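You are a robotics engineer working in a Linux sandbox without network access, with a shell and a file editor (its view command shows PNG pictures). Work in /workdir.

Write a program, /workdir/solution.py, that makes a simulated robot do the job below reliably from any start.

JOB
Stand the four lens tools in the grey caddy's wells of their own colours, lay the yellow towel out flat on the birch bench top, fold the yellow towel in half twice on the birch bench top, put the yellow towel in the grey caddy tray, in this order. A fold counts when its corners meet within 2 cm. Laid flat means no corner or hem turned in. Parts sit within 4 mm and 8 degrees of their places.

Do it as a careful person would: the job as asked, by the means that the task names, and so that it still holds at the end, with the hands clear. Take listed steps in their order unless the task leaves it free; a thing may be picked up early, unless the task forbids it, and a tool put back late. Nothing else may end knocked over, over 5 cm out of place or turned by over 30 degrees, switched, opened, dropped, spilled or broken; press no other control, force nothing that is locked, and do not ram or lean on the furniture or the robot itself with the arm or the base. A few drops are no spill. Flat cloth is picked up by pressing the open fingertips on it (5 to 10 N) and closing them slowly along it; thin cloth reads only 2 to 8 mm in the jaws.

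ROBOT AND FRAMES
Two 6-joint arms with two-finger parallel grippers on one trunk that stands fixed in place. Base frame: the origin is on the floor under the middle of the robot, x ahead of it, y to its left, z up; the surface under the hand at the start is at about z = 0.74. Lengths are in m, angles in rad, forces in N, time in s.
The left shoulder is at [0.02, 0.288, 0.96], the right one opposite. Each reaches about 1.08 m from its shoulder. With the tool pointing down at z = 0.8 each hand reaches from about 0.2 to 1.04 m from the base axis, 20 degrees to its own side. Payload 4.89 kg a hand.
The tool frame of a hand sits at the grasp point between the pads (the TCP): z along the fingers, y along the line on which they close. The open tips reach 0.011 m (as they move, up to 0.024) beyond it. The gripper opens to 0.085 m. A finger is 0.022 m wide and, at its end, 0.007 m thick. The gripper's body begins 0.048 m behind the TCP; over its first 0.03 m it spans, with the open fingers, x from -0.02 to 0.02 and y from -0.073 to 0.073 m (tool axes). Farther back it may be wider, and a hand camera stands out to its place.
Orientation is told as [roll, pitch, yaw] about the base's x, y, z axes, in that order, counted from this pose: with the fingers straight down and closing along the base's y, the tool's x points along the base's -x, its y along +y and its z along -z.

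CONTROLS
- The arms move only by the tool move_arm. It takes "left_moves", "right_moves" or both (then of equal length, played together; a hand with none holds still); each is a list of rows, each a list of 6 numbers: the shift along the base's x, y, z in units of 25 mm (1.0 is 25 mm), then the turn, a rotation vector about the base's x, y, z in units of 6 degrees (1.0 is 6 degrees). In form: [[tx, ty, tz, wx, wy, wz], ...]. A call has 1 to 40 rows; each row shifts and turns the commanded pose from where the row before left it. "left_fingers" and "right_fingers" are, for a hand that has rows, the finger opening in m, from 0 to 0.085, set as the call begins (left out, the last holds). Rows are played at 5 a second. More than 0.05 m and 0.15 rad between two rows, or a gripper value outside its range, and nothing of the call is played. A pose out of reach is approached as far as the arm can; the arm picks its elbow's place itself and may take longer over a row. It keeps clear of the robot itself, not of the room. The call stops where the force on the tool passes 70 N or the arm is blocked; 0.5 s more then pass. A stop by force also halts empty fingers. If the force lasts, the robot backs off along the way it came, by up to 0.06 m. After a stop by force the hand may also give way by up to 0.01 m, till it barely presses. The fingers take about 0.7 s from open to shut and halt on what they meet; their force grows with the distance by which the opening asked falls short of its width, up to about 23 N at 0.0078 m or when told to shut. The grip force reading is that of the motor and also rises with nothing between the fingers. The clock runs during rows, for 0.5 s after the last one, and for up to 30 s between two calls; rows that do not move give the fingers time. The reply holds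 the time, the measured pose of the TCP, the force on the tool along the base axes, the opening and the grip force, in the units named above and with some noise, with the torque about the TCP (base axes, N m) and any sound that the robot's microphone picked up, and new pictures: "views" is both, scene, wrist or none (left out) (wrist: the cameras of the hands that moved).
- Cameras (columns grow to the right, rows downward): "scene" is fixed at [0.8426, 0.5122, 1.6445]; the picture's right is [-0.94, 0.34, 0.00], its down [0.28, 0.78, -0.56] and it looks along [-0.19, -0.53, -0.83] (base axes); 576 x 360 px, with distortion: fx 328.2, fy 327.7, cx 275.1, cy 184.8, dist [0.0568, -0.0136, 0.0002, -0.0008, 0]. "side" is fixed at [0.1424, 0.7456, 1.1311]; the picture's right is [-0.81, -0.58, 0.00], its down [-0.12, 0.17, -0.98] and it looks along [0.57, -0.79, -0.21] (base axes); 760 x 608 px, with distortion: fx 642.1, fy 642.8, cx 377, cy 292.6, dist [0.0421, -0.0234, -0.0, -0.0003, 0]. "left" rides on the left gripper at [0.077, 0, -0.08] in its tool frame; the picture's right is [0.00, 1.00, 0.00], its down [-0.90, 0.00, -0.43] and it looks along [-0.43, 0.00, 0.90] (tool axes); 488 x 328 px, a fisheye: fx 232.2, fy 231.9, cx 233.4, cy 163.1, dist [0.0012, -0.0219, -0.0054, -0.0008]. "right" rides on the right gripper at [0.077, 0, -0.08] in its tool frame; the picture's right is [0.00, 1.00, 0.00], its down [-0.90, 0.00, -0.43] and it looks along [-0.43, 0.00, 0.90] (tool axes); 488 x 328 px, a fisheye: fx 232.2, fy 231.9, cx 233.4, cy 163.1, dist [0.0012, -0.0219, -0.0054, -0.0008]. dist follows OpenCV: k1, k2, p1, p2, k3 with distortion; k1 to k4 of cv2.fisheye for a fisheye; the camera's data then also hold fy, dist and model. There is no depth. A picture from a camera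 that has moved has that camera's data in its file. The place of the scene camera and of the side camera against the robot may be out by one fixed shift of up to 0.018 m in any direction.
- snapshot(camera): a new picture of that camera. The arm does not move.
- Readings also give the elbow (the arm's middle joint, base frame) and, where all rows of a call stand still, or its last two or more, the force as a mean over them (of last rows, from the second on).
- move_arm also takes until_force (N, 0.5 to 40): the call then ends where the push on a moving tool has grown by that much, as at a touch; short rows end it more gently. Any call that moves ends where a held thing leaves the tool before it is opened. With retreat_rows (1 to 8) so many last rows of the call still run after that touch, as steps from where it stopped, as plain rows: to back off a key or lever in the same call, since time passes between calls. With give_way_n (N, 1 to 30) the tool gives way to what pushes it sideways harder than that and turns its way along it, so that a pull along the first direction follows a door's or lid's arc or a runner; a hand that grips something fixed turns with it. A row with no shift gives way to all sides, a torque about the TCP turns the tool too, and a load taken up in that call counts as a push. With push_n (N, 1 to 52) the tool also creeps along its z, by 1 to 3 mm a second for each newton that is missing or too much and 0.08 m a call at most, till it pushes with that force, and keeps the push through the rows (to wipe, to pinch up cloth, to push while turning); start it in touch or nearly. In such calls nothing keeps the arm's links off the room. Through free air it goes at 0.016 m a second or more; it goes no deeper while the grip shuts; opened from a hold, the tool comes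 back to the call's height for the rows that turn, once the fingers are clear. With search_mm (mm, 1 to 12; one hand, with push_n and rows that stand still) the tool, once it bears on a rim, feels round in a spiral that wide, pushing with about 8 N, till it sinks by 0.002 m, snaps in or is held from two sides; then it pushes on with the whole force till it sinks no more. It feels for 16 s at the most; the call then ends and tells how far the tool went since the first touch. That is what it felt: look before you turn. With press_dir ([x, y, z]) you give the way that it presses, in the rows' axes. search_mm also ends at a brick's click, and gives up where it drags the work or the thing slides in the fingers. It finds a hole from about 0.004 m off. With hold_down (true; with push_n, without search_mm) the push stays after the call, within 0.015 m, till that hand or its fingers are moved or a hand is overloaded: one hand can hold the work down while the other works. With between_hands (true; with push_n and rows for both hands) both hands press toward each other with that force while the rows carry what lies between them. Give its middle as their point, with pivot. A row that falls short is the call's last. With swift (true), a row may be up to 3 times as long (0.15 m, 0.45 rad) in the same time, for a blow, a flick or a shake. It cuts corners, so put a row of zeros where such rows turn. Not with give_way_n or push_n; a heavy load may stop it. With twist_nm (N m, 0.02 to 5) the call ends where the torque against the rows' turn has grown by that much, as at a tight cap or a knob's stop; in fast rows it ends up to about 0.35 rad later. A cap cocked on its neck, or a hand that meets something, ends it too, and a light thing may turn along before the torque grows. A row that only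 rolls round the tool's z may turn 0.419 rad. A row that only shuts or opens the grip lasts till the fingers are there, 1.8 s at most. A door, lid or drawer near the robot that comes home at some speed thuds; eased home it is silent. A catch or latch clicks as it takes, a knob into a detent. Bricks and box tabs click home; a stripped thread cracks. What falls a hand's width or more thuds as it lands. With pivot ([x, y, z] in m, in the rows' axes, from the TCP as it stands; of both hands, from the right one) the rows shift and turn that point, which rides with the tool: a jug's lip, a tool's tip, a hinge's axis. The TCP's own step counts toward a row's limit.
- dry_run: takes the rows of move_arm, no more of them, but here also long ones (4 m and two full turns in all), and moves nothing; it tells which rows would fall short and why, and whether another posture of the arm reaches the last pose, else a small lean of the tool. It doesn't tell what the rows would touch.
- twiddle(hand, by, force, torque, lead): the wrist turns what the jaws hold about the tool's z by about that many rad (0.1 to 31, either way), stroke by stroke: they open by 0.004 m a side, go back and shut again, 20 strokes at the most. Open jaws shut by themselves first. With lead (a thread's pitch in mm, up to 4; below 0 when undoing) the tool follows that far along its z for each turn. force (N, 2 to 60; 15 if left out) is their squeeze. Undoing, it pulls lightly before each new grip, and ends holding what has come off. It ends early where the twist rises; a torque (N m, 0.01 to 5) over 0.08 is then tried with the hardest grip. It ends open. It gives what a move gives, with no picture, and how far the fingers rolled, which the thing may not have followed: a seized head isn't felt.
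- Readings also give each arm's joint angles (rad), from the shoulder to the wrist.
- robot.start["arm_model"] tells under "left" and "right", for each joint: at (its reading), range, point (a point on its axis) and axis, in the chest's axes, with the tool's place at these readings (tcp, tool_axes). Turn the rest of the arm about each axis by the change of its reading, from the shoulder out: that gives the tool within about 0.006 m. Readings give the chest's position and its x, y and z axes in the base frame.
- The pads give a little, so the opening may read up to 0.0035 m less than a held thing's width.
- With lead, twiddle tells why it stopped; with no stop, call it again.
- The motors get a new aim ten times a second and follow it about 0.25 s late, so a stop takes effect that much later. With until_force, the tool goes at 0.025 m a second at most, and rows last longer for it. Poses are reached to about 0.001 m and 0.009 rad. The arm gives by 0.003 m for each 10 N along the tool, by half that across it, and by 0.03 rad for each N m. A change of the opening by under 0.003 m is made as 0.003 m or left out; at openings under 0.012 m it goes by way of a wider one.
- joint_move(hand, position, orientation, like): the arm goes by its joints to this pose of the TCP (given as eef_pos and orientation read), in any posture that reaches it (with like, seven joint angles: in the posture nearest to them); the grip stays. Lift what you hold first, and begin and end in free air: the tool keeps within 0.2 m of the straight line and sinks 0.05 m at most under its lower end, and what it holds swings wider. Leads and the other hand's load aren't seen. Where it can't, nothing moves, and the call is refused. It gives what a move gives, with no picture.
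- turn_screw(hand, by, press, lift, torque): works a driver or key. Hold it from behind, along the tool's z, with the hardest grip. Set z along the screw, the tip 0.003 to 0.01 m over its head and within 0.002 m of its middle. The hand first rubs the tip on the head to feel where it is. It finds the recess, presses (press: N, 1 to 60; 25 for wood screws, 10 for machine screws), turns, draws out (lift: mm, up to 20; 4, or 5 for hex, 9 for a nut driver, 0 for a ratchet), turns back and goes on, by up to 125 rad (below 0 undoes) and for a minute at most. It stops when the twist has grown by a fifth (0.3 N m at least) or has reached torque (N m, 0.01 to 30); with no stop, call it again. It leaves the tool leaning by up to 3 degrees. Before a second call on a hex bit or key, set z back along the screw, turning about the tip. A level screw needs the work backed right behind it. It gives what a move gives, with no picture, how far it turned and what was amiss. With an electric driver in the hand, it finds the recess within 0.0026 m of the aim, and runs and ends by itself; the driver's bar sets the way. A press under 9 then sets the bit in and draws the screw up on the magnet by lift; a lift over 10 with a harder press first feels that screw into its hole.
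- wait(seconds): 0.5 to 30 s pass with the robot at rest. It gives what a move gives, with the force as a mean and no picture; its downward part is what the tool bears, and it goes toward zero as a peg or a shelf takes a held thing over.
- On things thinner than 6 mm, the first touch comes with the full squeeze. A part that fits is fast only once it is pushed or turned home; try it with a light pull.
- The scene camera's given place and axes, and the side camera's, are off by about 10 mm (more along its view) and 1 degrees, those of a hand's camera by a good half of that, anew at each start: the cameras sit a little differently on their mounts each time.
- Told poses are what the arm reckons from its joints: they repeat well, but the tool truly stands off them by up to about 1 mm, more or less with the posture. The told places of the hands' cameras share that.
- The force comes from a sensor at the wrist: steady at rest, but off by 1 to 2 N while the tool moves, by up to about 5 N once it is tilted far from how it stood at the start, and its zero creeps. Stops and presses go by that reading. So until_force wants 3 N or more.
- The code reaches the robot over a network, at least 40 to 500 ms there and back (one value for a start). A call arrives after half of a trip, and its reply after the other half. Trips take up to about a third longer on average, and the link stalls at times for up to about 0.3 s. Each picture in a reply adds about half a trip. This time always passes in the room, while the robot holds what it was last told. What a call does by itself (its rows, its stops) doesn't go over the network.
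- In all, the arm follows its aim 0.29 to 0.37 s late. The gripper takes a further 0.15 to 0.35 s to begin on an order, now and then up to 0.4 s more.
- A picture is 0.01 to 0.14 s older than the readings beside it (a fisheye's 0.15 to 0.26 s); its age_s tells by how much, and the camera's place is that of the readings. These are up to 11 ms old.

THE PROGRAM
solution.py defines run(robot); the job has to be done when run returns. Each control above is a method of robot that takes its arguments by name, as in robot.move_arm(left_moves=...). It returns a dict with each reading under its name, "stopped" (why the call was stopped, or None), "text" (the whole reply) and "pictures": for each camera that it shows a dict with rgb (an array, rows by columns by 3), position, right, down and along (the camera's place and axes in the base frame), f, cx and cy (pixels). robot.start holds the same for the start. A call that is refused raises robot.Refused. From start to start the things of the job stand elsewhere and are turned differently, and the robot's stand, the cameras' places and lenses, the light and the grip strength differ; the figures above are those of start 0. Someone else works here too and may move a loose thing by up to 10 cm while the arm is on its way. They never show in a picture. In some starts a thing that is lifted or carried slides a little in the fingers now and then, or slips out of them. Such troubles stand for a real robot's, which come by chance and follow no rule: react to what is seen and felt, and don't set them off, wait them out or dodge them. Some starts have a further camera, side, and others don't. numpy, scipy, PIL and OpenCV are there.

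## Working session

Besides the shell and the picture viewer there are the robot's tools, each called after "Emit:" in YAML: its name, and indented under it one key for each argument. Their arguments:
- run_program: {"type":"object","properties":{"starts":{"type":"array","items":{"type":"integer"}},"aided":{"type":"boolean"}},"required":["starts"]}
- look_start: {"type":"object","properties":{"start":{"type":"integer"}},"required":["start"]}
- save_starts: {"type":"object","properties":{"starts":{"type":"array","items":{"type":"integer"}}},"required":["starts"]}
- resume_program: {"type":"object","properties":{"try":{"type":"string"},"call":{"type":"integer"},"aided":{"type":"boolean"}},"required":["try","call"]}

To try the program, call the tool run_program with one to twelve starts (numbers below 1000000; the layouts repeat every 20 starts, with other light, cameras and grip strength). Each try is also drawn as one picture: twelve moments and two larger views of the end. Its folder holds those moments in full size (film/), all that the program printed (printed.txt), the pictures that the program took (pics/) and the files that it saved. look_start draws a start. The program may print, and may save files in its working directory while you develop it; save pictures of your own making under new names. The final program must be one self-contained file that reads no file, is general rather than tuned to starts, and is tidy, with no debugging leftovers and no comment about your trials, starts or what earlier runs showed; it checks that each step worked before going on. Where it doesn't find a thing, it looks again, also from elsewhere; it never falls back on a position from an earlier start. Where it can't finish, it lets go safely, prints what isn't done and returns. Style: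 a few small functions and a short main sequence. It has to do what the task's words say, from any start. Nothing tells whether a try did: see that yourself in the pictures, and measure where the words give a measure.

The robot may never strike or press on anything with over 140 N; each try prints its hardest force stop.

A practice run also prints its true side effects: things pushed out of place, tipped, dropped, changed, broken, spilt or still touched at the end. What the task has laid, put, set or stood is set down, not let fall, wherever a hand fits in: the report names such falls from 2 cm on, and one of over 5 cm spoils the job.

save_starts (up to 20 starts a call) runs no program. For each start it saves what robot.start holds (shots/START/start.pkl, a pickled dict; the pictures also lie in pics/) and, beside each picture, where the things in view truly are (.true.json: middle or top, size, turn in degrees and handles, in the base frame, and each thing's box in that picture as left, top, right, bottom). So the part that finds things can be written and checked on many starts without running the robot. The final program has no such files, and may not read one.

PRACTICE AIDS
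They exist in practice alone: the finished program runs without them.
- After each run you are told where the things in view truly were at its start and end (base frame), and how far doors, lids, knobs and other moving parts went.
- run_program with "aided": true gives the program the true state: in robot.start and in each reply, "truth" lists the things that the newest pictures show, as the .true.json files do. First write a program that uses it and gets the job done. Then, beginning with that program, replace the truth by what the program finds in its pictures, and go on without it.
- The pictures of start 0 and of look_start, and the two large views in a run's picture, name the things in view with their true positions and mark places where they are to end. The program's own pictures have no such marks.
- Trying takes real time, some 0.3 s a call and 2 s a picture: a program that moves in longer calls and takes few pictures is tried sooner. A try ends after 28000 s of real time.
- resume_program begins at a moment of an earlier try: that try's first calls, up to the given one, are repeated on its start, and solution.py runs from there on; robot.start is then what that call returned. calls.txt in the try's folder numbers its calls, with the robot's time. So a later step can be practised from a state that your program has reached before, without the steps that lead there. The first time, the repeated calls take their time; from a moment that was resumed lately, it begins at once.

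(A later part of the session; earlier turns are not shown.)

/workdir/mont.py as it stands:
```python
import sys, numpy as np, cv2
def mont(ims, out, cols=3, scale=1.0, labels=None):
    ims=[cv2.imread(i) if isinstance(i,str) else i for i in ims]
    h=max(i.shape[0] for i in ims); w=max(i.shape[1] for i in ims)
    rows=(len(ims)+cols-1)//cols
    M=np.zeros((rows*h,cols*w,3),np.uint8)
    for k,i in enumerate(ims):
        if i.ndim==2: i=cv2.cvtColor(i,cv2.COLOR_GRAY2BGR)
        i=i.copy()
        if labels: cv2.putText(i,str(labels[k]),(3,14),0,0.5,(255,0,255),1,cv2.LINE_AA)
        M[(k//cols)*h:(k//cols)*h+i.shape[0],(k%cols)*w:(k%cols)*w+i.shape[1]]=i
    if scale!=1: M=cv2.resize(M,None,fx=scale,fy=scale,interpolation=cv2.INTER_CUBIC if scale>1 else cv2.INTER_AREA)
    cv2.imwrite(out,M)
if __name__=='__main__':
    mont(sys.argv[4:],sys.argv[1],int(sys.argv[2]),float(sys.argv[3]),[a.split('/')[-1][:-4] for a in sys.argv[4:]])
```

Emit:
run_program:
  starts: [0,1,2,3,4,5]
  aided: true

```text
start 0: the program ran to its end; ended at 24 s after 11 calls; force stops 0; side effects: none; picture: runs/003_start0/film.png
truly, at the start (base frame, m): blue spray bottle middle [0.579, -0.445, 0.787], turned 146.0 degrees; red blower middle [0.56, -0.194, 0.796], turned 10.0 degrees; green swab tube middle [0.591, -0.333, 0.78], turned -180.0 degrees; orange brush middle [0.577, -0.288, 0.781], turned -118.0 degrees; yellow towel middle [0.748, 0.044, 0.758], its own corners [[0.78, 0.047, 0.741], [0.851, 0.005, 0.751], [0.65, 0.012, 0.741], [0.66, 0.116, 0.747]], 25% lying open; birch bench top top [0.852, 0.2, 0.74], turned -90.0 degrees; grey caddy tray top [0.795, -0.3, 0.744], turned -90.0 degrees; grey caddy middle [0.767, -0.3, 0.753], turned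 -90.0 degrees; teal t-shirt middle [0.742, 0.413, 0.784], its own corners (two of the hem, then the upper outer ends) [[0.648, 0.405, 0.743], [0.752, 0.431, 0.742], [0.661, 0.284, 0.752], [0.673, 0.472, 0.741]], the middle of its top edge [0.852, 0.381, 0.745], 12% lying open
truly, at the end (base frame, m): blue spray bottle middle [0.579, -0.445, 0.787], turned 146.0 degrees; red blower middle [0.56, -0.194, 0.796], turned 10.0 degrees; green swab tube middle [0.591, -0.333, 0.78], turned -180.0 degrees; orange brush middle [0.577, -0.288, 0.781], turned -118.0 degrees; yellow towel middle [0.741, 0.085, 0.753], its own corners [[0.758, 0.071, 0.741], [0.599, -0.069, 0.741], [0.775, 0.096, 0.741], [0.889, 0.227, 0.751]], 48% lying open; birch bench top top [0.852, 0.2, 0.74], turned -90.0 degrees; grey caddy tray top [0.795, -0.3, 0.744], turned -90.0 degrees; teal t-shirt middle [0.742, 0.413, 0.784], its own corners (two of the hem, then the upper outer ends) [[0.648, 0.405, 0.743], [0.752, 0.431, 0.742], [0.661, 0.284, 0.752], [0.673, 0.472, 0.741]], the middle of its top edge [0.852, 0.381, 0.745], 12% lying open; grey caddy middle [0.767, -0.3, 0.753], turned -90.0 degrees
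t=2.3 real 3.0 left [0.7476, 0.0445, 0.8991] [0.0, 0.0, 0.0] F [-0.1, 0.1, -0.5] w 0.0851 0.0 
   towel [[0.78, 0.047, 0.741], [0.851, 0.005, 0.751], [0.65, 0.012, 0.741], [0.66, 0.116, 0.747]] 0.805 0.25
corner 3 [0.66  0.116 0.747] 50.71059313749964
t=4.4 real 2.3 left [0.6694, 0.1078, 0.8305] [-0.002, 0.002, 0.888] F [0.1, -0.3, 0.6] w 0.04 0.0 
t=5.5 real 1.7 left [0.6689, 0.1083, 0.7803] [0.0, 0.002, 0.887] F [0.0, 0.3, 0.4] w 0.04 0.1 
t=7.2 real 6.1 left [0.6694, 0.1081, 0.7645] [-0.002, 0.002, 0.887] F [-0.3, 0.0, 1.5] w 0.04 0.0 stopped in row 6 (left hand): the force on the tool changed by as much as was asked; the commanded pose now lies on the row's line, as far along as the tool got
t=9.8 real 7.9 left [0.6696, 0.1082, 0.7659] [-0.002, 0.004, 0.887] F [-1.3, 0.5, 6.4] w 0.0016 22.8 
t=14.1 real 19.5 left [0.5987, -0.0596, 1.1959] [0.0, -0.009, 0.887] F [0.7, 0.2, -0.4] w 0.0016 22.7 
t=14.1 real 19.5 right [0.4994, -0.3601, 1.0505] [-0.002, -0.525, 1.042] F [-1.6, -0.8, 1.5] w 0.0851 0.1 
   towel [[0.617, -0.041, 0.874], [0.556, -0.082, 0.761], [0.603, -0.079, 0.915], [0.601, -0.057, 1.184]] 1.184 0.14
t=19.1 real 22.9 left [0.8792, 0.2196, 0.7762] [0.0, -0.007, 0.887] F [-0.3, -0.6, 0.4] w 0.0016 22.8 
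   towel [[0.758, 0.071, 0.741], [0.6, -0.069, 0.741], [0.775, 0.096, 0.741], [0.881, 0.222, 0.763]] 0.792 0.47
t=21.3 real 6.9 left [0.8791, 0.2197, 0.7758] [0.002, -0.005, 0.887] F [0.1, -0.4, 0.3] w 0.0602 0.0 
t=24.2 real 6.2 left [0.7291, 0.0701, 0.9795] [-0.002, -0.002, -0.003] F [0.1, 0.6, -0.1] w 0.0851 0.1 
   towel [[0.758, 0.071, 0.741], [0.599, -0.069, 0.741], [0.775, 0.096, 0.741], [0.889, 0.227, 0.751]] 0.791 0.48

start 1: the program ran to its end; ended at 24 s after 11 calls; force stops 0; side effects: none; picture: runs/003_start1/film.png
truly, at the start (base frame, m): blue spray bottle middle [0.624, -0.303, 0.787], turned -115.0 degrees; red blower middle [0.62, -0.122, 0.796], turned -154.0 degrees; green swab tube middle [0.622, -0.372, 0.78], turned -126.0 degrees; orange brush middle [0.64, -0.255, 0.781], turned -79.0 degrees; yellow towel middle [0.816, 0.103, 0.758], its own corners [[0.836, 0.12, 0.744], [0.921, 0.109, 0.75], [0.759, 0.018, 0.741], [0.718, 0.115, 0.741]], 26% lying open; birch bench top top [0.902, 0.25, 0.74], turned -90.0 degrees; grey caddy tray top [0.845, -0.25, 0.744], turned -90.0 degrees; grey caddy middle [0.817, -0.25, 0.753], turned -90.0 degrees; teal t-shirt middle [0.792, 0.463, 0.784], its own corners (two of the hem, then the upper outer ends) [[0.698, 0.455, 0.743], [0.802, 0.481, 0.742], [0.711, 0.334, 0.752], [0.723, 0.522, 0.741]], the middle of its top edge [0.902, 0.431, 0.745], 12% lying open
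truly, at the end (base frame, m): blue spray bottle middle [0.624, -0.303, 0.787], turned -115.0 degrees; red blower middle [0.62, -0.122, 0.796], turned -154.0 degrees; green swab tube middle [0.622, -0.372, 0.78], turned -126.0 degrees; orange brush middle [0.64, -0.255, 0.781], turned -79.0 degrees; yellow towel middle [0.799, 0.148, 0.75], its own corners [[0.766, 0.045, 0.762], [0.922, 0.264, 0.741], [0.745, 0.121, 0.742], [0.781, 0.039, 0.741]], 35% lying open; birch bench top top [0.902, 0.25, 0.74], turned -90.0 degrees; grey caddy tray top [0.845, -0.25, 0.744], turned -90.0 degrees; teal t-shirt middle [0.792, 0.463, 0.784], its own corners (two of the hem, then the upper outer ends) [[0.698, 0.455, 0.743], [0.802, 0.481, 0.742], [0.711, 0.334, 0.752], [0.723, 0.522, 0.741]], the middle of its top edge [0.902, 0.431, 0.745], 12% lying open; grey caddy middle [0.817, -0.25, 0.753], turned -90.0 degrees
t=2.3 real 3.5 left [0.8156, 0.1031, 0.8998] [0.0, 0.001, 0.0] F [-0.2, 0.3, 0.3] w 0.0851 0.0 
   towel [[0.836, 0.12, 0.744], [0.921, 0.109, 0.75], [0.759, 0.018, 0.741], [0.718, 0.115, 0.741]] 0.798 0.26
corner 1 [0.921 0.109 0.75 ] -86.72951207681643
t=5.2 real 2.4 left [0.9086, 0.1082, 0.8311] [-0.003, 0.002, -1.511] F [0.3, 0.4, -0.1] w 0.04 0.0 
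t=6.3 real 3.0 left [0.9093, 0.1084, 0.7806] [-0.003, 0.002, -1.51] F [-0.1, 0.1, 0.2] w 0.04 0.1 
t=7.9 real 6.7 left [0.9095, 0.1084, 0.767] [-0.005, 0.002, -1.51] F [0.2, 0.2, 2.6] w 0.04 0.3 stopped in row 5 (left hand): the force on the tool changed by as much as was asked; the commanded pose now lies on the row's line, as far along as the tool got
t=10.6 real 10.5 left [0.9097, 0.1084, 0.7673] [-0.005, 0.002, -1.51] F [-1.4, 0.4, 6.8] w 0.0008 21.9 
t=12.3 real 10.2 left [0.9084, 0.1095, 0.9189] [0.005, -0.002, -1.51] F [-0.3, 0.2, 0.3] w 0.0008 21.8 
t=12.3 real 10.2 right [0.5492, -0.3512, 1.0485] [0.002, 0.0, 0.0] F [-0.4, 0.9, 0.7] w 0.0851 0.1 
   towel [[0.872, 0.11, 0.746], [0.938, 0.106, 0.902], [0.761, 0.018, 0.741], [0.718, 0.115, 0.741]] 0.902 0.28
t=18.8 real 29.1 left [0.9282, 0.27, 0.7755] [0.002, -0.002, -1.509] F [-0.3, -0.3, -0.3] w 0.0008 21.1 
   towel [[0.767, 0.046, 0.764], [0.936, 0.262, 0.741], [0.745, 0.122, 0.742], [0.781, 0.039, 0.741]] 0.78 0.35
t=20.8 real 9.4 left [0.9281, 0.2699, 0.7752] [0.003, -0.002, -1.509] F [-0.1, -0.2, -0.1] w 0.0595 0.0 
t=24.4 real 9.7 left [0.7785, 0.1199, 0.9793] [0.005, -0.003, -0.005] F [-0.3, 0.0, -0.1] w 0.0851 0.1 
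   towel [[0.766, 0.045, 0.762], [0.922, 0.264, 0.741], [0.745, 0.121, 0.742], [0.781, 0.039, 0.741]] 0.781 0.35

start 2: the program ran to its end; ended at 24 s after 11 calls; force stops 0; side effects: none; picture: runs/003_start2/film.png
truly, at the start (base frame, m): blue spray bottle middle [0.581, -0.374, 0.787], turned 29.0 degrees; red blower middle [0.516, -0.244, 0.796], turned 41.0 degrees; green swab tube middle [0.515, -0.105, 0.78], turned -79.0 degrees; orange brush middle [0.496, -0.151, 0.781], turned -84.0 degrees; yellow towel middle [0.654, 0.147, 0.758], its own corners [[0.68, 0.182, 0.741], [0.768, 0.156, 0.756], [0.586, 0.022, 0.741], [0.56, 0.18, 0.741]], 28% lying open; birch bench top top [0.802, 0.3, 0.74], turned -90.0 degrees; grey caddy tray top [0.745, -0.2, 0.744], turned -90.0 degrees; grey caddy middle [0.717, -0.2, 0.753], turned -90.0 degrees
truly, at the end (base frame, m): blue spray bottle middle [0.581, -0.374, 0.787], turned 29.0 degrees; red blower middle [0.516, -0.244, 0.796], turned 41.0 degrees; green swab tube middle [0.515, -0.105, 0.78], turned -79.0 degrees; orange brush middle [0.496, -0.151, 0.781], turned -84.0 degrees; yellow towel middle [0.649, 0.14, 0.756], its own corners [[0.68, 0.182, 0.741], [0.766, 0.155, 0.758], [0.578, 0.004, 0.741], [0.56, 0.181, 0.741]], 29% lying open; birch bench top top [0.802, 0.3, 0.74], turned -90.0 degrees; grey caddy tray top [0.745, -0.2, 0.744], turned -90.0 degrees; teal t-shirt middle [0.691, 0.513, 0.784], its own corners (two of the hem, then the upper outer ends) [[0.598, 0.505, 0.743], [0.702, 0.531, 0.742], [0.611, 0.384, 0.752], [0.623, 0.572, 0.741]], the middle of its top edge [0.802, 0.481, 0.745], 12% lying open; grey caddy middle [0.717, -0.2, 0.753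], turned -90.0 degrees
t=2.0 real 2.9 left [0.6542, 0.1468, 0.8993] [0.0, 0.003, 0.002] F [-0.1, 0.3, 0.3] w 0.0853 0.0 
   towel [[0.68, 0.182, 0.741], [0.768, 0.156, 0.756], [0.586, 0.022, 0.741], [0.56, 0.18, 0.741]] 0.803 0.28
corner 2 [0.586 0.022 0.741] -28.546190731043396
t=4.2 real 2.6 left [0.5913, 0.0326, 0.8303] [-0.004, 0.002, -0.499] F [0.0, 0.4, 0.6] w 0.0403 0.0 
t=5.4 real 1.4 left [0.5918, 0.0326, 0.7807] [-0.004, 0.003, -0.499] F [-0.5, 0.3, 0.9] w 0.0403 0.1 
t=7.1 real 4.9 left [0.5922, 0.0325, 0.7662] [0.0, 0.002, -0.499] F [-0.6, 0.3, 2.6] w 0.0403 0.0 stopped in row 6 (left hand): the force on the tool changed by as much as was asked; the commanded pose now lies on the row's line, as far along as the tool got
t=9.7 real 8.3 left [0.5923, 0.0323, 0.7674] [0.0, -0.003, -0.499] F [0.9, 0.0, 5.1] w 0.0 27.3 
t=14.0 real 9.2 left [0.5481, 0.0403, 1.1976] [0.0, 0.0, -0.499] F [0.1, -0.2, 0.1] w 0.0 27.4 
t=14.0 real 9.2 right [0.4489, -0.2593, 1.0502] [-0.002, -0.526, 1.049] F [2.1, 0.6, -0.3] w 0.0853 0.0 
   towel [[0.68, 0.182, 0.741], [0.766, 0.155, 0.758], [0.578, 0.004, 0.741], [0.56, 0.181, 0.741]] 0.798 0.29
t=19.1 real 7.6 left [0.8299, 0.3202, 0.7751] [0.0, 0.004, -0.499] F [-0.6, 0.0, -0.3] w 0.0 27.0 
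   towel [[0.68, 0.182, 0.741], [0.766, 0.155, 0.758], [0.578, 0.004, 0.741], [0.56, 0.181, 0.741]] 0.798 0.29
t=21.2 real 1.8 left [0.8297, 0.3202, 0.7749] [0.0, 0.002, -0.499] F [-0.5, -0.2, -0.1] w 0.0608 0.1 
t=23.9 real 4.0 left [0.679, 0.1696, 0.9794] [-0.003, 0.0, -0.002] F [0.2, 0.4, 0.0] w 0.0853 0.1 
   towel [[0.68, 0.182, 0.741], [0.766, 0.155, 0.758], [0.578, 0.004, 0.741], [0.56, 0.181, 0.741]] 0.798 0.29

start 3: the program ran to its end; ended at 28 s after 11 calls; force stops 0; side effects: none; picture: runs/003_start3/film.png
truly, at the start (base frame, m): blue spray bottle middle [0.567, -0.194, 0.787], turned -32.0 degrees; red blower middle [0.585, -0.023, 0.796], turned 179.0 degrees; green swab tube middle [0.59, -0.264, 0.78], turned 180.0 degrees; orange brush middle [0.575, -0.099, 0.781], turned -94.0 degrees; yellow towel middle [0.667, 0.254, 0.759], its own corners [[0.696, 0.252, 0.741], [0.749, 0.202, 0.744], [0.563, 0.22, 0.741], [0.621, 0.34, 0.741]], 24% lying open; birch bench top top [0.852, 0.35, 0.74], turned -90.0 degrees; grey caddy tray top [0.795, -0.15, 0.744], turned -90.0 degrees; grey caddy middle [0.767, -0.15, 0.753], turned -90.0 degrees; teal t-shirt middle [0.741, 0.563, 0.784], its own corners (two of the hem, then the upper outer ends) [[0.648, 0.555, 0.743], [0.752, 0.581, 0.742], [0.661, 0.434, 0.752], [0.673, 0.622, 0.741]], the middle of its top edge [0.852, 0.531, 0.745], 12% lying open
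truly, at the end (base frame, m): blue spray bottle middle [0.567, -0.194, 0.787], turned -32.0 degrees; red blower middle [0.585, -0.023, 0.796], turned 179.0 degrees; green swab tube middle [0.59, -0.264, 0.78], turned 180.0 degrees; orange brush middle [0.575, -0.099, 0.781], turned -94.0 degrees; yellow towel middle [0.663, 0.252, 0.758], its own corners [[0.696, 0.252, 0.741], [0.747, 0.202, 0.743], [0.557, 0.213, 0.741], [0.618, 0.344, 0.741]], 25% lying open; birch bench top top [0.852, 0.35, 0.74], turned -90.0 degrees; grey caddy tray top [0.795, -0.15, 0.744], turned -90.0 degrees; teal t-shirt middle [0.741, 0.563, 0.784], its own corners (two of the hem, then the upper outer ends) [[0.648, 0.555, 0.743], [0.752, 0.581, 0.742], [0.661, 0.434, 0.752], [0.673, 0.622, 0.741]], the middle of its top edge [0.852, 0.531, 0.745], 12% lying open; grey caddy middle [0.767, -0.15, 0.753], turned -90.0 degrees
t=1.7 real 2.8 left [0.6672, 0.2535, 0.8996] [0.0, 0.0, 0.0] F [0.2, -0.4, 0.8] w 0.0852 0.0 
   towel [[0.696, 0.252, 0.741], [0.749, 0.202, 0.744], [0.563, 0.22, 0.741], [0.621, 0.34, 0.741]] 0.812 0.24
corner 2 [0.563 0.22  0.741] -71.89623696549339
t=4.2 real 2.3 left [0.5747, 0.2238, 0.8304] [0.002, -0.002, -1.257] F [-0.2, 0.6, 0.0] w 0.04 0.0 
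t=5.3 real 2.4 left [0.5746, 0.2238, 0.7802] [0.002, -0.002, -1.255] F [-0.1, -0.1, 0.6] w 0.04 0.0 
t=7.0 real 6.5 left [0.5753, 0.2237, 0.7656] [0.003, -0.002, -1.255] F [-0.4, 0.1, 2.0] w 0.04 0.1 stopped in row 6 (left hand): the force on the tool changed by as much as was asked; the commanded pose now lies on the row's line, as far along as the tool got
t=13.4 real 23.4 left [0.5746, 0.2237, 0.7669] [-0.002, 0.0, -1.251] F [-1.3, -0.5, 5.7] w 0.0016 2.4 
t=17.7 real 10.3 left [0.5986, 0.0901, 1.1974] [-0.002, 0.0, -1.26] F [-0.2, -0.3, -0.2] w 0.0 28.7 
t=17.7 real 10.3 right [0.4991, -0.2093, 1.0502] [0.003, -0.525, 1.044] F [1.1, 1.2, 1.1] w 0.0852 0.1 
   towel [[0.696, 0.252, 0.741], [0.747, 0.202, 0.743], [0.557, 0.213, 0.741], [0.618, 0.344, 0.741]] 0.807 0.25
t=22.6 real 7.5 left [0.8785, 0.3697, 0.7747] [-0.003, 0.0, -1.26] F [0.2, -0.4, 0.4] w 0.0 29.5 
   towel [[0.696, 0.252, 0.741], [0.747, 0.202, 0.743], [0.557, 0.213, 0.741], [0.618, 0.344, 0.741]] 0.807 0.25
t=24.6 real 2.6 left [0.8784, 0.3697, 0.7747] [-0.002, 0.002, -1.26] F [0.2, -0.2, 0.4] w 0.0604 0.0 
t=28.1 real 6.3 left [0.7288, 0.2199, 0.9799] [0.009, -0.007, 0.005] F [0.2, -0.1, -0.2] w 0.0852 0.1 
   towel [[0.696, 0.252, 0.741], [0.747, 0.202, 0.743], [0.557, 0.213, 0.741], [0.618, 0.344, 0.741]] 0.807 0.25

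start 4: the program ran to its end; ended at 26 s after 11 calls; force stops 0; side effects: none; picture: runs/003_start4/film.png
truly, at the start (base frame, m): blue spray bottle middle [0.556, -0.333, 0.787], turned -176.0 degrees; red blower middle [0.569, -0.17, 0.796], turned -176.0 degrees; green swab tube middle [0.551, -0.411, 0.78], turned -61.0 degrees; orange brush middle [0.593, -0.272, 0.781], turned -114.0 degrees; yellow towel middle [0.723, 0.033, 0.758], its own corners [[0.747, 0.05, 0.741], [0.834, 0.033, 0.756], [0.656, -0.053, 0.741], [0.617, 0.054, 0.741]], 28% lying open; birch bench top top [0.852, 0.2, 0.74], turned -90.0 degrees; grey caddy tray top [0.795, -0.3, 0.744], turned -90.0 degrees; teal t-shirt middle [0.742, 0.413, 0.784], its own corners (two of the hem, then the upper outer ends) [[0.648, 0.405, 0.743], [0.752, 0.431, 0.742], [0.661, 0.284, 0.752], [0.673, 0.472, 0.741]], the middle of its top edge [0.852, 0.381, 0.745], 12% lying open; grey caddy middle [0.767, -0.3, 0.753], turned -90.0 degrees
truly, at the end (base frame, m): blue spray bottle middle [0.556, -0.333, 0.787], turned -176.0 degrees; red blower middle [0.569, -0.17, 0.796], turned -176.0 degrees; green swab tube middle [0.551, -0.411, 0.78], turned -61.0 degrees; orange brush middle [0.593, -0.272, 0.781], turned -114.0 degrees; yellow towel middle [0.731, 0.031, 0.756], its own corners [[0.751, 0.044, 0.741], [0.851, 0.035, 0.741], [0.656, -0.053, 0.741], [0.617, 0.054, 0.741]], 31% lying open; birch bench top top [0.852, 0.2, 0.74], turned -90.0 degrees; grey caddy tray top [0.795, -0.3, 0.744], turned -90.0 degrees; teal t-shirt middle [0.742, 0.413, 0.784], its own corners (two of the hem, then the upper outer ends) [[0.648, 0.405, 0.743], [0.752, 0.431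, 0.742], [0.661, 0.284, 0.752], [0.673, 0.472, 0.741]], the middle of its top edge [0.852, 0.381, 0.745], 12% lying open; grey caddy middle [0.767, -0.3, 0.753], turned -90.0 degrees
t=2.3 real 3.3 left [0.7225, 0.0336, 0.8992] [0.0, 0.0, 0.002] F [0.3, 0.0, -0.1] w 0.0852 0.0 
   towel [[0.747, 0.05, 0.741], [0.834, 0.033, 0.756], [0.656, -0.053, 0.741], [0.617, 0.054, 0.741]] 0.807 0.28
corner 1 [0.834 0.033 0.756] -90.0
t=5.4 real 2.8 left [0.823, 0.0333, 0.8302] [0.002, -0.002, -1.576] F [-0.3, 0.1, -0.3] w 0.0404 0.0 
t=6.5 real 3.1 left [0.8211, 0.0325, 0.7802] [0.004, -0.002, -1.573] F [0.0, 0.0, 0.8] w 0.0404 0.1 
t=8.1 real 6.0 left [0.8223, 0.0325, 0.7685] [0.002, -0.002, -1.573] F [1.0, -0.4, 3.1] w 0.0404 0.1 stopped in row 5 (left hand): the force on the tool changed by as much as was asked; the commanded pose now lies on the row's line, as far along as the tool got
t=10.8 real 9.0 left [0.8216, 0.0325, 0.7689] [0.002, -0.002, -1.573] F [-0.8, 0.8, 6.5] w 0.0 27.1 
t=15.2 real 10.4 left [0.599, -0.0601, 1.196] [0.002, -0.002, -1.573] F [0.4, 0.2, -0.1] w 0.0 27.2 
t=15.2 real 10.4 right [0.5001, -0.3593, 1.0499] [-0.002, -0.525, 1.046] F [-0.9, -0.9, 1.2] w 0.0852 0.1 
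   towel [[0.751, 0.044, 0.741], [0.851, 0.035, 0.741], [0.656, -0.053, 0.741], [0.617, 0.054, 0.741]] 0.793 0.31
t=20.2 real 6.7 left [0.8791, 0.2196, 0.7757] [0.002, -0.002, -1.573] F [0.2, -0.1, -0.2] w 0.0 26.3 
   towel [[0.751, 0.044, 0.741], [0.851, 0.035, 0.741], [0.656, -0.053, 0.741], [0.617, 0.054, 0.741]] 0.793 0.31
t=22.2 real 1.8 left [0.8791, 0.2197, 0.7755] [0.002, 0.0, -1.573] F [0.2, 0.0, -0.1] w 0.0595 0.0 
t=26.1 real 5.9 left [0.7293, 0.0701, 0.9804] [-0.004, 0.002, 0.0] F [0.2, 0.5, -0.2] w 0.0852 0.0 
   towel [[0.751, 0.044, 0.741], [0.851, 0.035, 0.741], [0.656, -0.053, 0.741], [0.617, 0.054, 0.741]] 0.793 0.31

start 5: the program ran to its end; ended at 29 s after 11 calls; force stops 0; side effects: none; picture: runs/003_start5/film.png
truly, at the start (base frame, m): blue spray bottle middle [0.498, -0.359, 0.787], turned -147.0 degrees; red blower middle [0.517, -0.24, 0.796], turned -113.0 degrees; green swab tube middle [0.528, -0.421, 0.78], turned -19.0 degrees; orange brush middle [0.544, -0.307, 0.781], turned -71.0 degrees; yellow towel middle [0.67, 0.032, 0.76], its own corners [[0.704, 0.076, 0.741], [0.78, 0.033, 0.76], [0.614, -0.057, 0.741], [0.579, 0.068, 0.741]], 28% lying open; birch bench top top [0.802, 0.15, 0.74], turned -90.0 degrees; grey caddy tray top [0.745, -0.35, 0.744], turned -90.0 degrees; grey caddy middle [0.717, -0.35, 0.753], turned -90.0 degrees; teal t-shirt middle [0.692, 0.363, 0.784], its own corners (two of the hem, then the upper outer ends) [[0.598, 0.355, 0.743], [0.702, 0.381, 0.742], [0.611, 0.234, 0.752], [0.623, 0.422, 0.741]], the middle of its top edge [0.802, 0.331, 0.745], 12% lying open
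truly, at the end (base frame, m): blue spray bottle middle [0.498, -0.359, 0.787], turned -147.0 degrees; red blower middle [0.517, -0.24, 0.796], turned -113.0 degrees; green swab tube middle [0.528, -0.421, 0.78], turned -19.0 degrees; orange brush middle [0.544, -0.307, 0.781], turned -71.0 degrees; yellow towel middle [0.706, 0.034, 0.747], its own corners [[0.717, 0.066, 0.741], [0.839, 0.195, 0.754], [0.685, -0.045, 0.751], [0.57, -0.122, 0.741]], 47% lying open; birch bench top top [0.802, 0.15, 0.74], turned -90.0 degrees; grey caddy tray top [0.745, -0.35, 0.744], turned -90.0 degrees; teal t-shirt middle [0.692, 0.363, 0.784], its own corners (two of the hem, then the upper outer ends) [[0.598, 0.355, 0.743], [0.702, 0.381, 0.742], [0.611, 0.234, 0.752], [0.623, 0.422, 0.741]], the middle of its top edge [0.802, 0.331, 0.745], 12% lying open; grey caddy middle [0.717, -0.35, 0.753], turned -90.0 degrees
t=1.6 real 2.6 left [0.6699, 0.0314, 0.9004] [0.0, 0.0, 0.0] F [-0.7, 0.7, 0.1] w 0.0853 0.1 
   towel [[0.704, 0.076, 0.741], [0.78, 0.033, 0.76], [0.614, -0.057, 0.741], [0.579, 0.068, 0.741]] 0.804 0.28
corner 1 [0.78  0.033 0.76 ] -89.47914362549804
t=5.1 real 3.2 left [0.7684, 0.0329, 0.8294] [-0.005, 0.004, -1.562] F [0.0, -0.3, -0.1] w 0.0405 0.0 
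t=6.4 real 3.1 left [0.7684, 0.0325, 0.7806] [-0.005, 0.004, -1.56] F [-0.6, 0.2, 0.6] w 0.0405 0.0 
t=8.2 real 6.6 left [0.7682, 0.0325, 0.7673] [-0.007, 0.004, -1.561] F [-0.5, 0.4, 2.3] w 0.0405 0.5 stopped in row 5 (left hand): the force on the tool changed by as much as was asked; the commanded pose now lies on the row's line, as far along as the tool got
t=11.1 real 10.1 left [0.7686, 0.0328, 0.7683] [0.003, 0.0, -1.56] F [-0.3, 0.5, 6.8] w 0.0032 29.1 
t=15.7 real 21.0 left [0.5485, -0.1102, 1.1964] [-0.002, -0.002, -1.56] F [-0.3, 0.5, -0.6] w 0.0032 28.9 
t=15.7 real 21.0 right [0.4491, -0.4095, 1.0502] [0.002, -0.524, 1.042] F [0.5, -0.5, 0.3] w 0.0853 0.1 
   towel [[0.549, -0.078, 0.932], [0.549, -0.104, 1.184], [0.577, -0.15, 0.916], [0.575, -0.099, 0.781]] 1.19 0.13
t=21.5 real 27.2 left [0.8281, 0.1695, 0.7751] [0.0, -0.002, -1.56] F [-0.5, -0.4, 0.8] w 0.0032 28.9 
   towel [[0.717, 0.067, 0.741], [0.829, 0.176, 0.762], [0.685, -0.044, 0.752], [0.57, -0.122, 0.741]] 0.77 0.46
t=24.1 real 9.1 left [0.8282, 0.1696, 0.7751] [0.0, -0.002, -1.56] F [-0.3, -0.4, 0.4] w 0.0601 0.0 
t=28.2 real 9.5 left [0.6795, 0.0197, 0.9805] [0.0, 0.0, -0.005] F [0.3, 1.0, 0.2] w 0.0853 0.0 
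   towel [[0.717, 0.066, 0.741], [0.839, 0.195, 0.754], [0.685, -0.045, 0.751], [0.57, -0.122, 0.741]] 0.77 0.47
```

```bash
cd /workdir; ls runs; ls runs/*start1/pics | grep png | tr '\n' ' '; cat runs/*start1/printed.txt | cut -c1-170
```

```text
002_start0
003_start0
003_start1
003_start2
003_start3
003_start4
003_start5
000_left.png 000_right.png 000_scene.png 000_side.png 001_left.png 005_left.png 006_left.png 008_left.png 008_right.png 008_scene.png 009_side.png 010_left.png 012_side.png 014_left.png 014_scene.png t=2.3 real 3.5 left [0.8156, 0.1031, 0.8998] [0.0, 0.001, 0.0] F [-0.2, 0.3, 0.3] w 0.0851 0.0 
   towel [[0.836, 0.12, 0.744], [0.921, 0.109, 0.75], [0.759, 0.018, 0.741], [0.718, 0.115, 0.741]] 0.798 0.26
corner 1 [0.921 0.109 0.75 ] -86.72951207681643
t=5.2 real 2.4 left [0.9086, 0.1082, 0.8311] [-0.003, 0.002, -1.511] F [0.3, 0.4, -0.1] w 0.04 0.0 
t=6.3 real 3.0 left [0.9093, 0.1084, 0.7806] [-0.003, 0.002, -1.51] F [-0.1, 0.1, 0.2] w 0.04 0.1 
t=7.9 real 6.7 left [0.9095, 0.1084, 0.767] [-0.005, 0.002, -1.51] F [0.2, 0.2, 2.6] w 0.04 0.3 stopped in row 5 (left hand): the force on the tool changed by as much as 
t=10.6 real 10.5 left [0.9097, 0.1084, 0.7673] [-0.005, 0.002, -1.51] F [-1.4, 0.4, 6.8] w 0.0008 21.9 
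t=12.3 real 10.2 left [0.9084, 0.1095, 0.9189] [0.005, -0.002, -1.51] F [-0.3, 0.2, 0.3] w 0.0008 21.8 
t=12.3 real 10.2 right [0.5492, -0.3512, 1.0485] [0.002, 0.0, 0.0] F [-0.4, 0.9, 0.7] w 0.0851 0.1 
   towel [[0.872, 0.11, 0.746], [0.938, 0.106, 0.902], [0.761, 0.018, 0.741], [0.718, 0.115, 0.741]] 0.902 0.28
t=18.8 real 29.1 left [0.9282, 0.27, 0.7755] [0.002, -0.002, -1.509] F [-0.3, -0.3, -0.3] w 0.0008 21.1 
   towel [[0.767, 0.046, 0.764], [0.936, 0.262, 0.741], [0.745, 0.122, 0.742], [0.781, 0.039, 0.741]] 0.78 0.35
t=20.8 real 9.4 left [0.9281, 0.2699, 0.7752] [0.003, -0.002, -1.509] F [-0.1, -0.2, -0.1] w 0.0595 0.0 
t=24.4 real 9.7 left [0.7785, 0.1199, 0.9793] [0.005, -0.003, -0.005] F [-0.3, 0.0, -0.1] w 0.0851 0.1 
   towel [[0.766, 0.045, 0.762], [0.922, 0.264, 0.741], [0.745, 0.121, 0.742], [0.781, 0.039, 0.741]] 0.781 0.35
```

```bash
cd /workdir; python3 - <<'E'
import pickle
L=pickle.load(open('runs/003_start1/log.pkl','rb'))
print([l for l in L[3]['text'].split('\n') if not l.startswith(('left_','right_','chest'))], list(L[3].keys()))
E
python3 mont.py /tmp/a.png 4 0.9 $(for s in 0 2 3 5; do ls runs/003_start$s/pics/*left.png | sed -n '2,4p;$p'; done)
python3 - <<'E'
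import sys; sys.path.insert(0,'/workdir')
from mont import *
import glob
ims=[]
for s in (0,5):
    ims+=[cv2.imread(f) for f in sorted(glob.glob(f'/workdir/runs/003_start{s}/pics/*side.png'))[1:]]
mont(ims,'/tmp/b.png',2,0.8)
E
```

```text
['t: 12.3', 'left hand out of reach, approached as far as the arm can: row 5 (row 5: joint 3 at its end (1 is at the shoulder); short by 0.039 m and 0.0 rad)', "left joints allow a turn about the tool's z of: [1.745, -4.363]", "right joints allow a turn about the tool's z of: [3.142, -2.793]"] ['stopped', 'text', 't', 'left_eef_pos', 'left_orientation', 'left_ft_force', 'left_moment', 'left_gripper_width', 'left_gripper_force', 'left_joint angles', 'left_elbow', 'left hand out of reach, approached as far as the arm can', 'right_eef_pos', 'right_orientation', 'right_ft_force', 'right_moment', 'right_gripper_width', 'right_gripper_force', 'right_joint angles', 'right_elbow', "left joints allow a turn about the tool's z of", "right joints allow a turn about the tool's z of", 'chest position', 'chest axes', 'truth', 'pictures']
```

View /tmp/a.png

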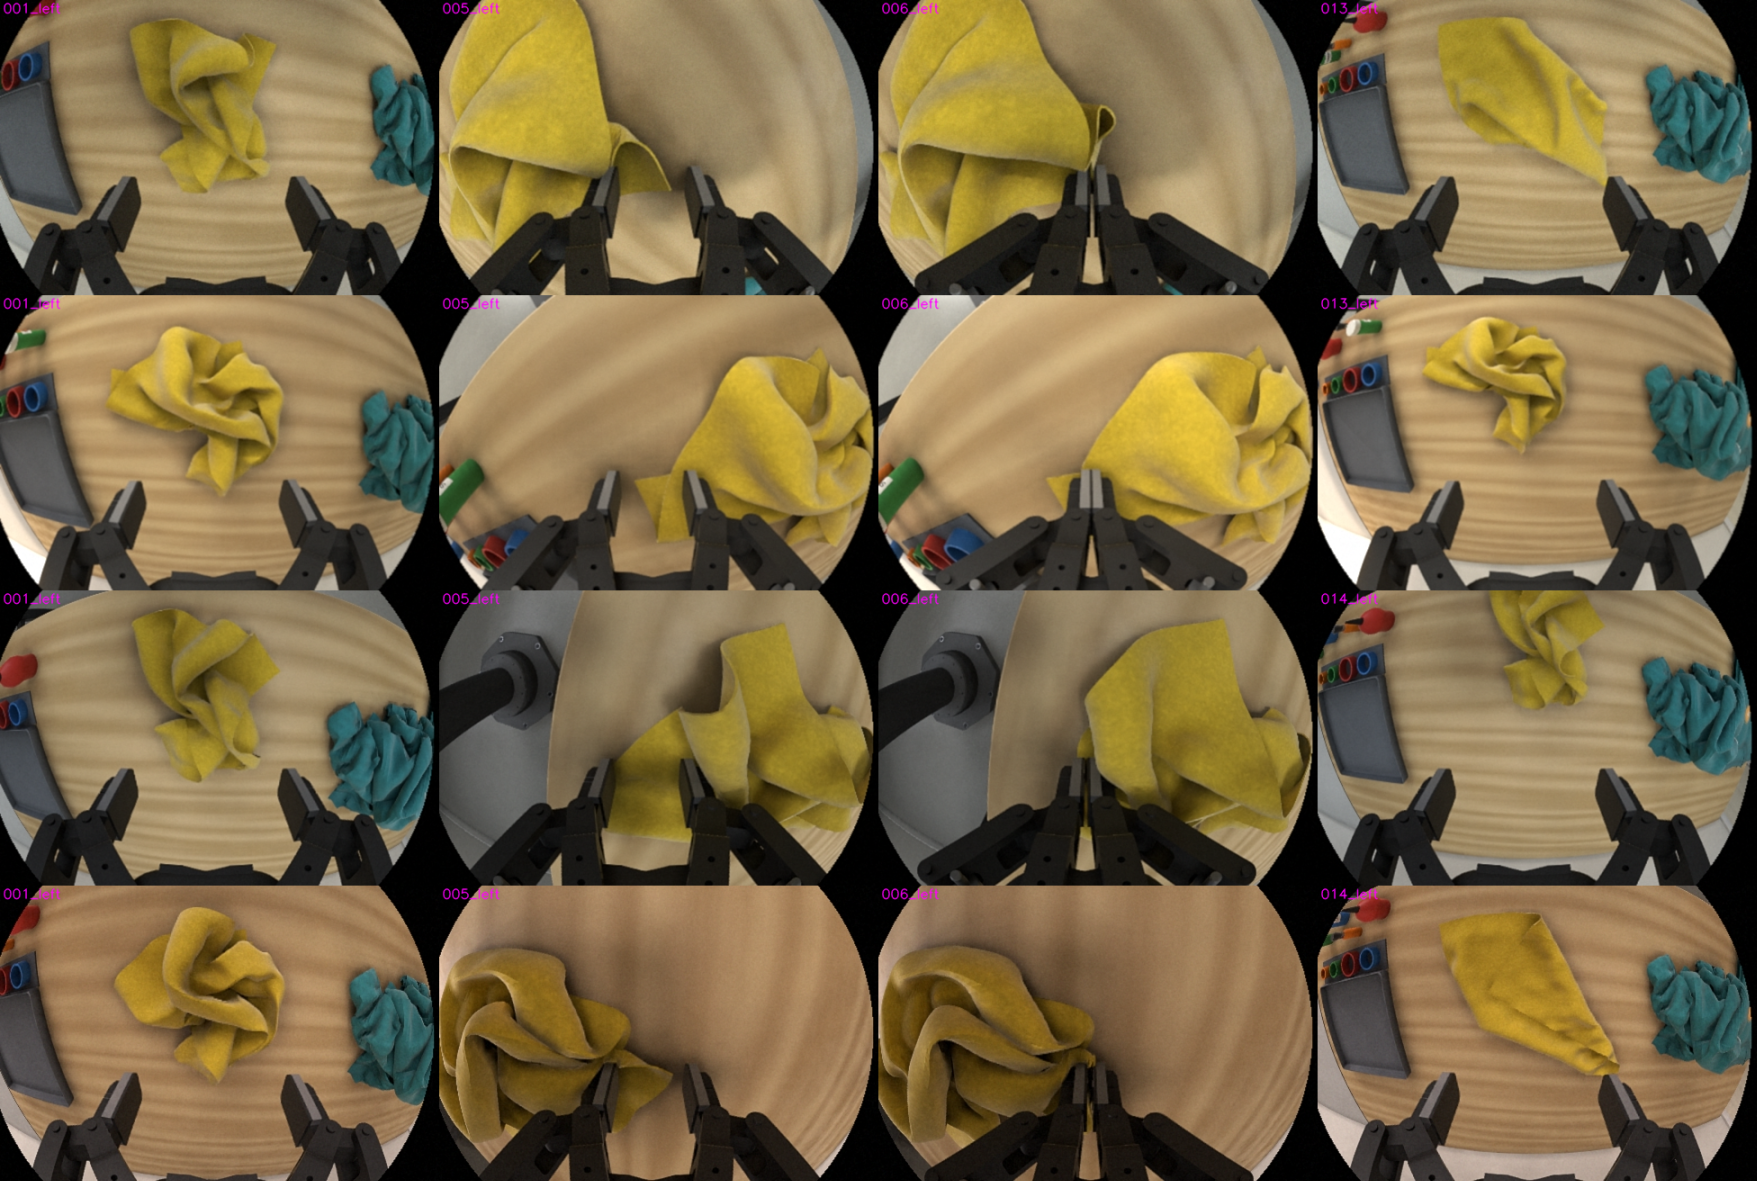

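View /tmp/b.png

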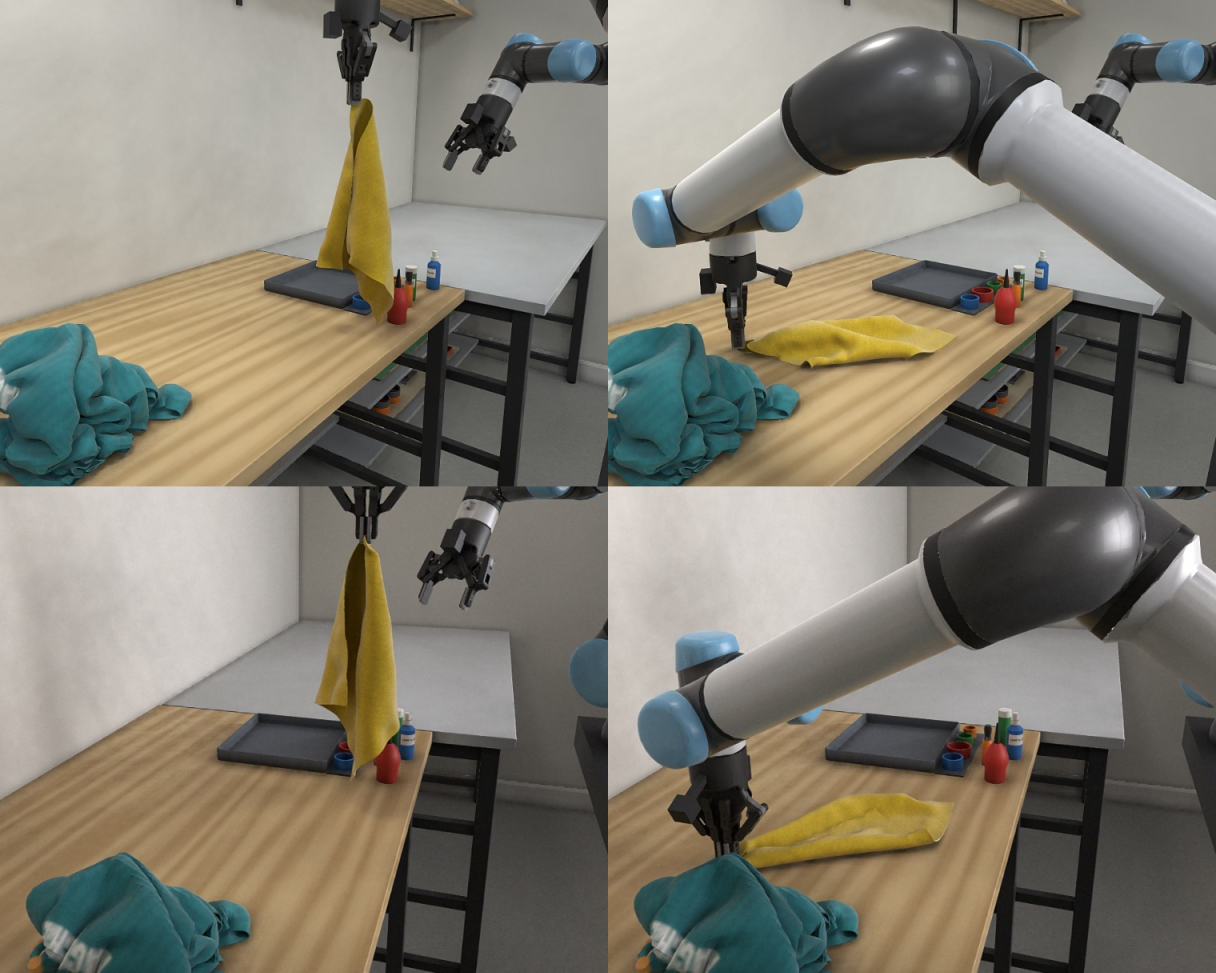

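```bash
cd /workdir/dev && cat > c1.py <<'E'
import sys; sys.path.insert(0,'..')
from mont import *
import pickle, numpy as np, cv2
outs=[]
for s in (0,2,7,8,13,15,16,19):
    p=pickle.load(open(f'../shots/{s}/start.pkl','rb'))['pictures']['left']
    im=cv2.GaussianBlur(p['rgb'].astype(np.float32),(0,0),0.7)+4
    L=np.log(im)
    bg=L[...,1]-L[...,2]; rg=L[...,0]-L[...,1]
    H,_,_=np.histogram2d(bg.ravel(),rg.ravel(),bins=(328,244),range=((-1,2.5),(-1,1.2)))
    h=cv2.applyColorMap((np.log1p(H)/np.log1p(H.max())*255).astype(np.uint8),cv2.COLORMAP_JET)
    outs.append(np.hstack([p['rgb'][...,::-1],h]))
mont(outs,'/tmp/a.png',2,0.9)
E
python3 c1.py
```

```text
(no output)
```

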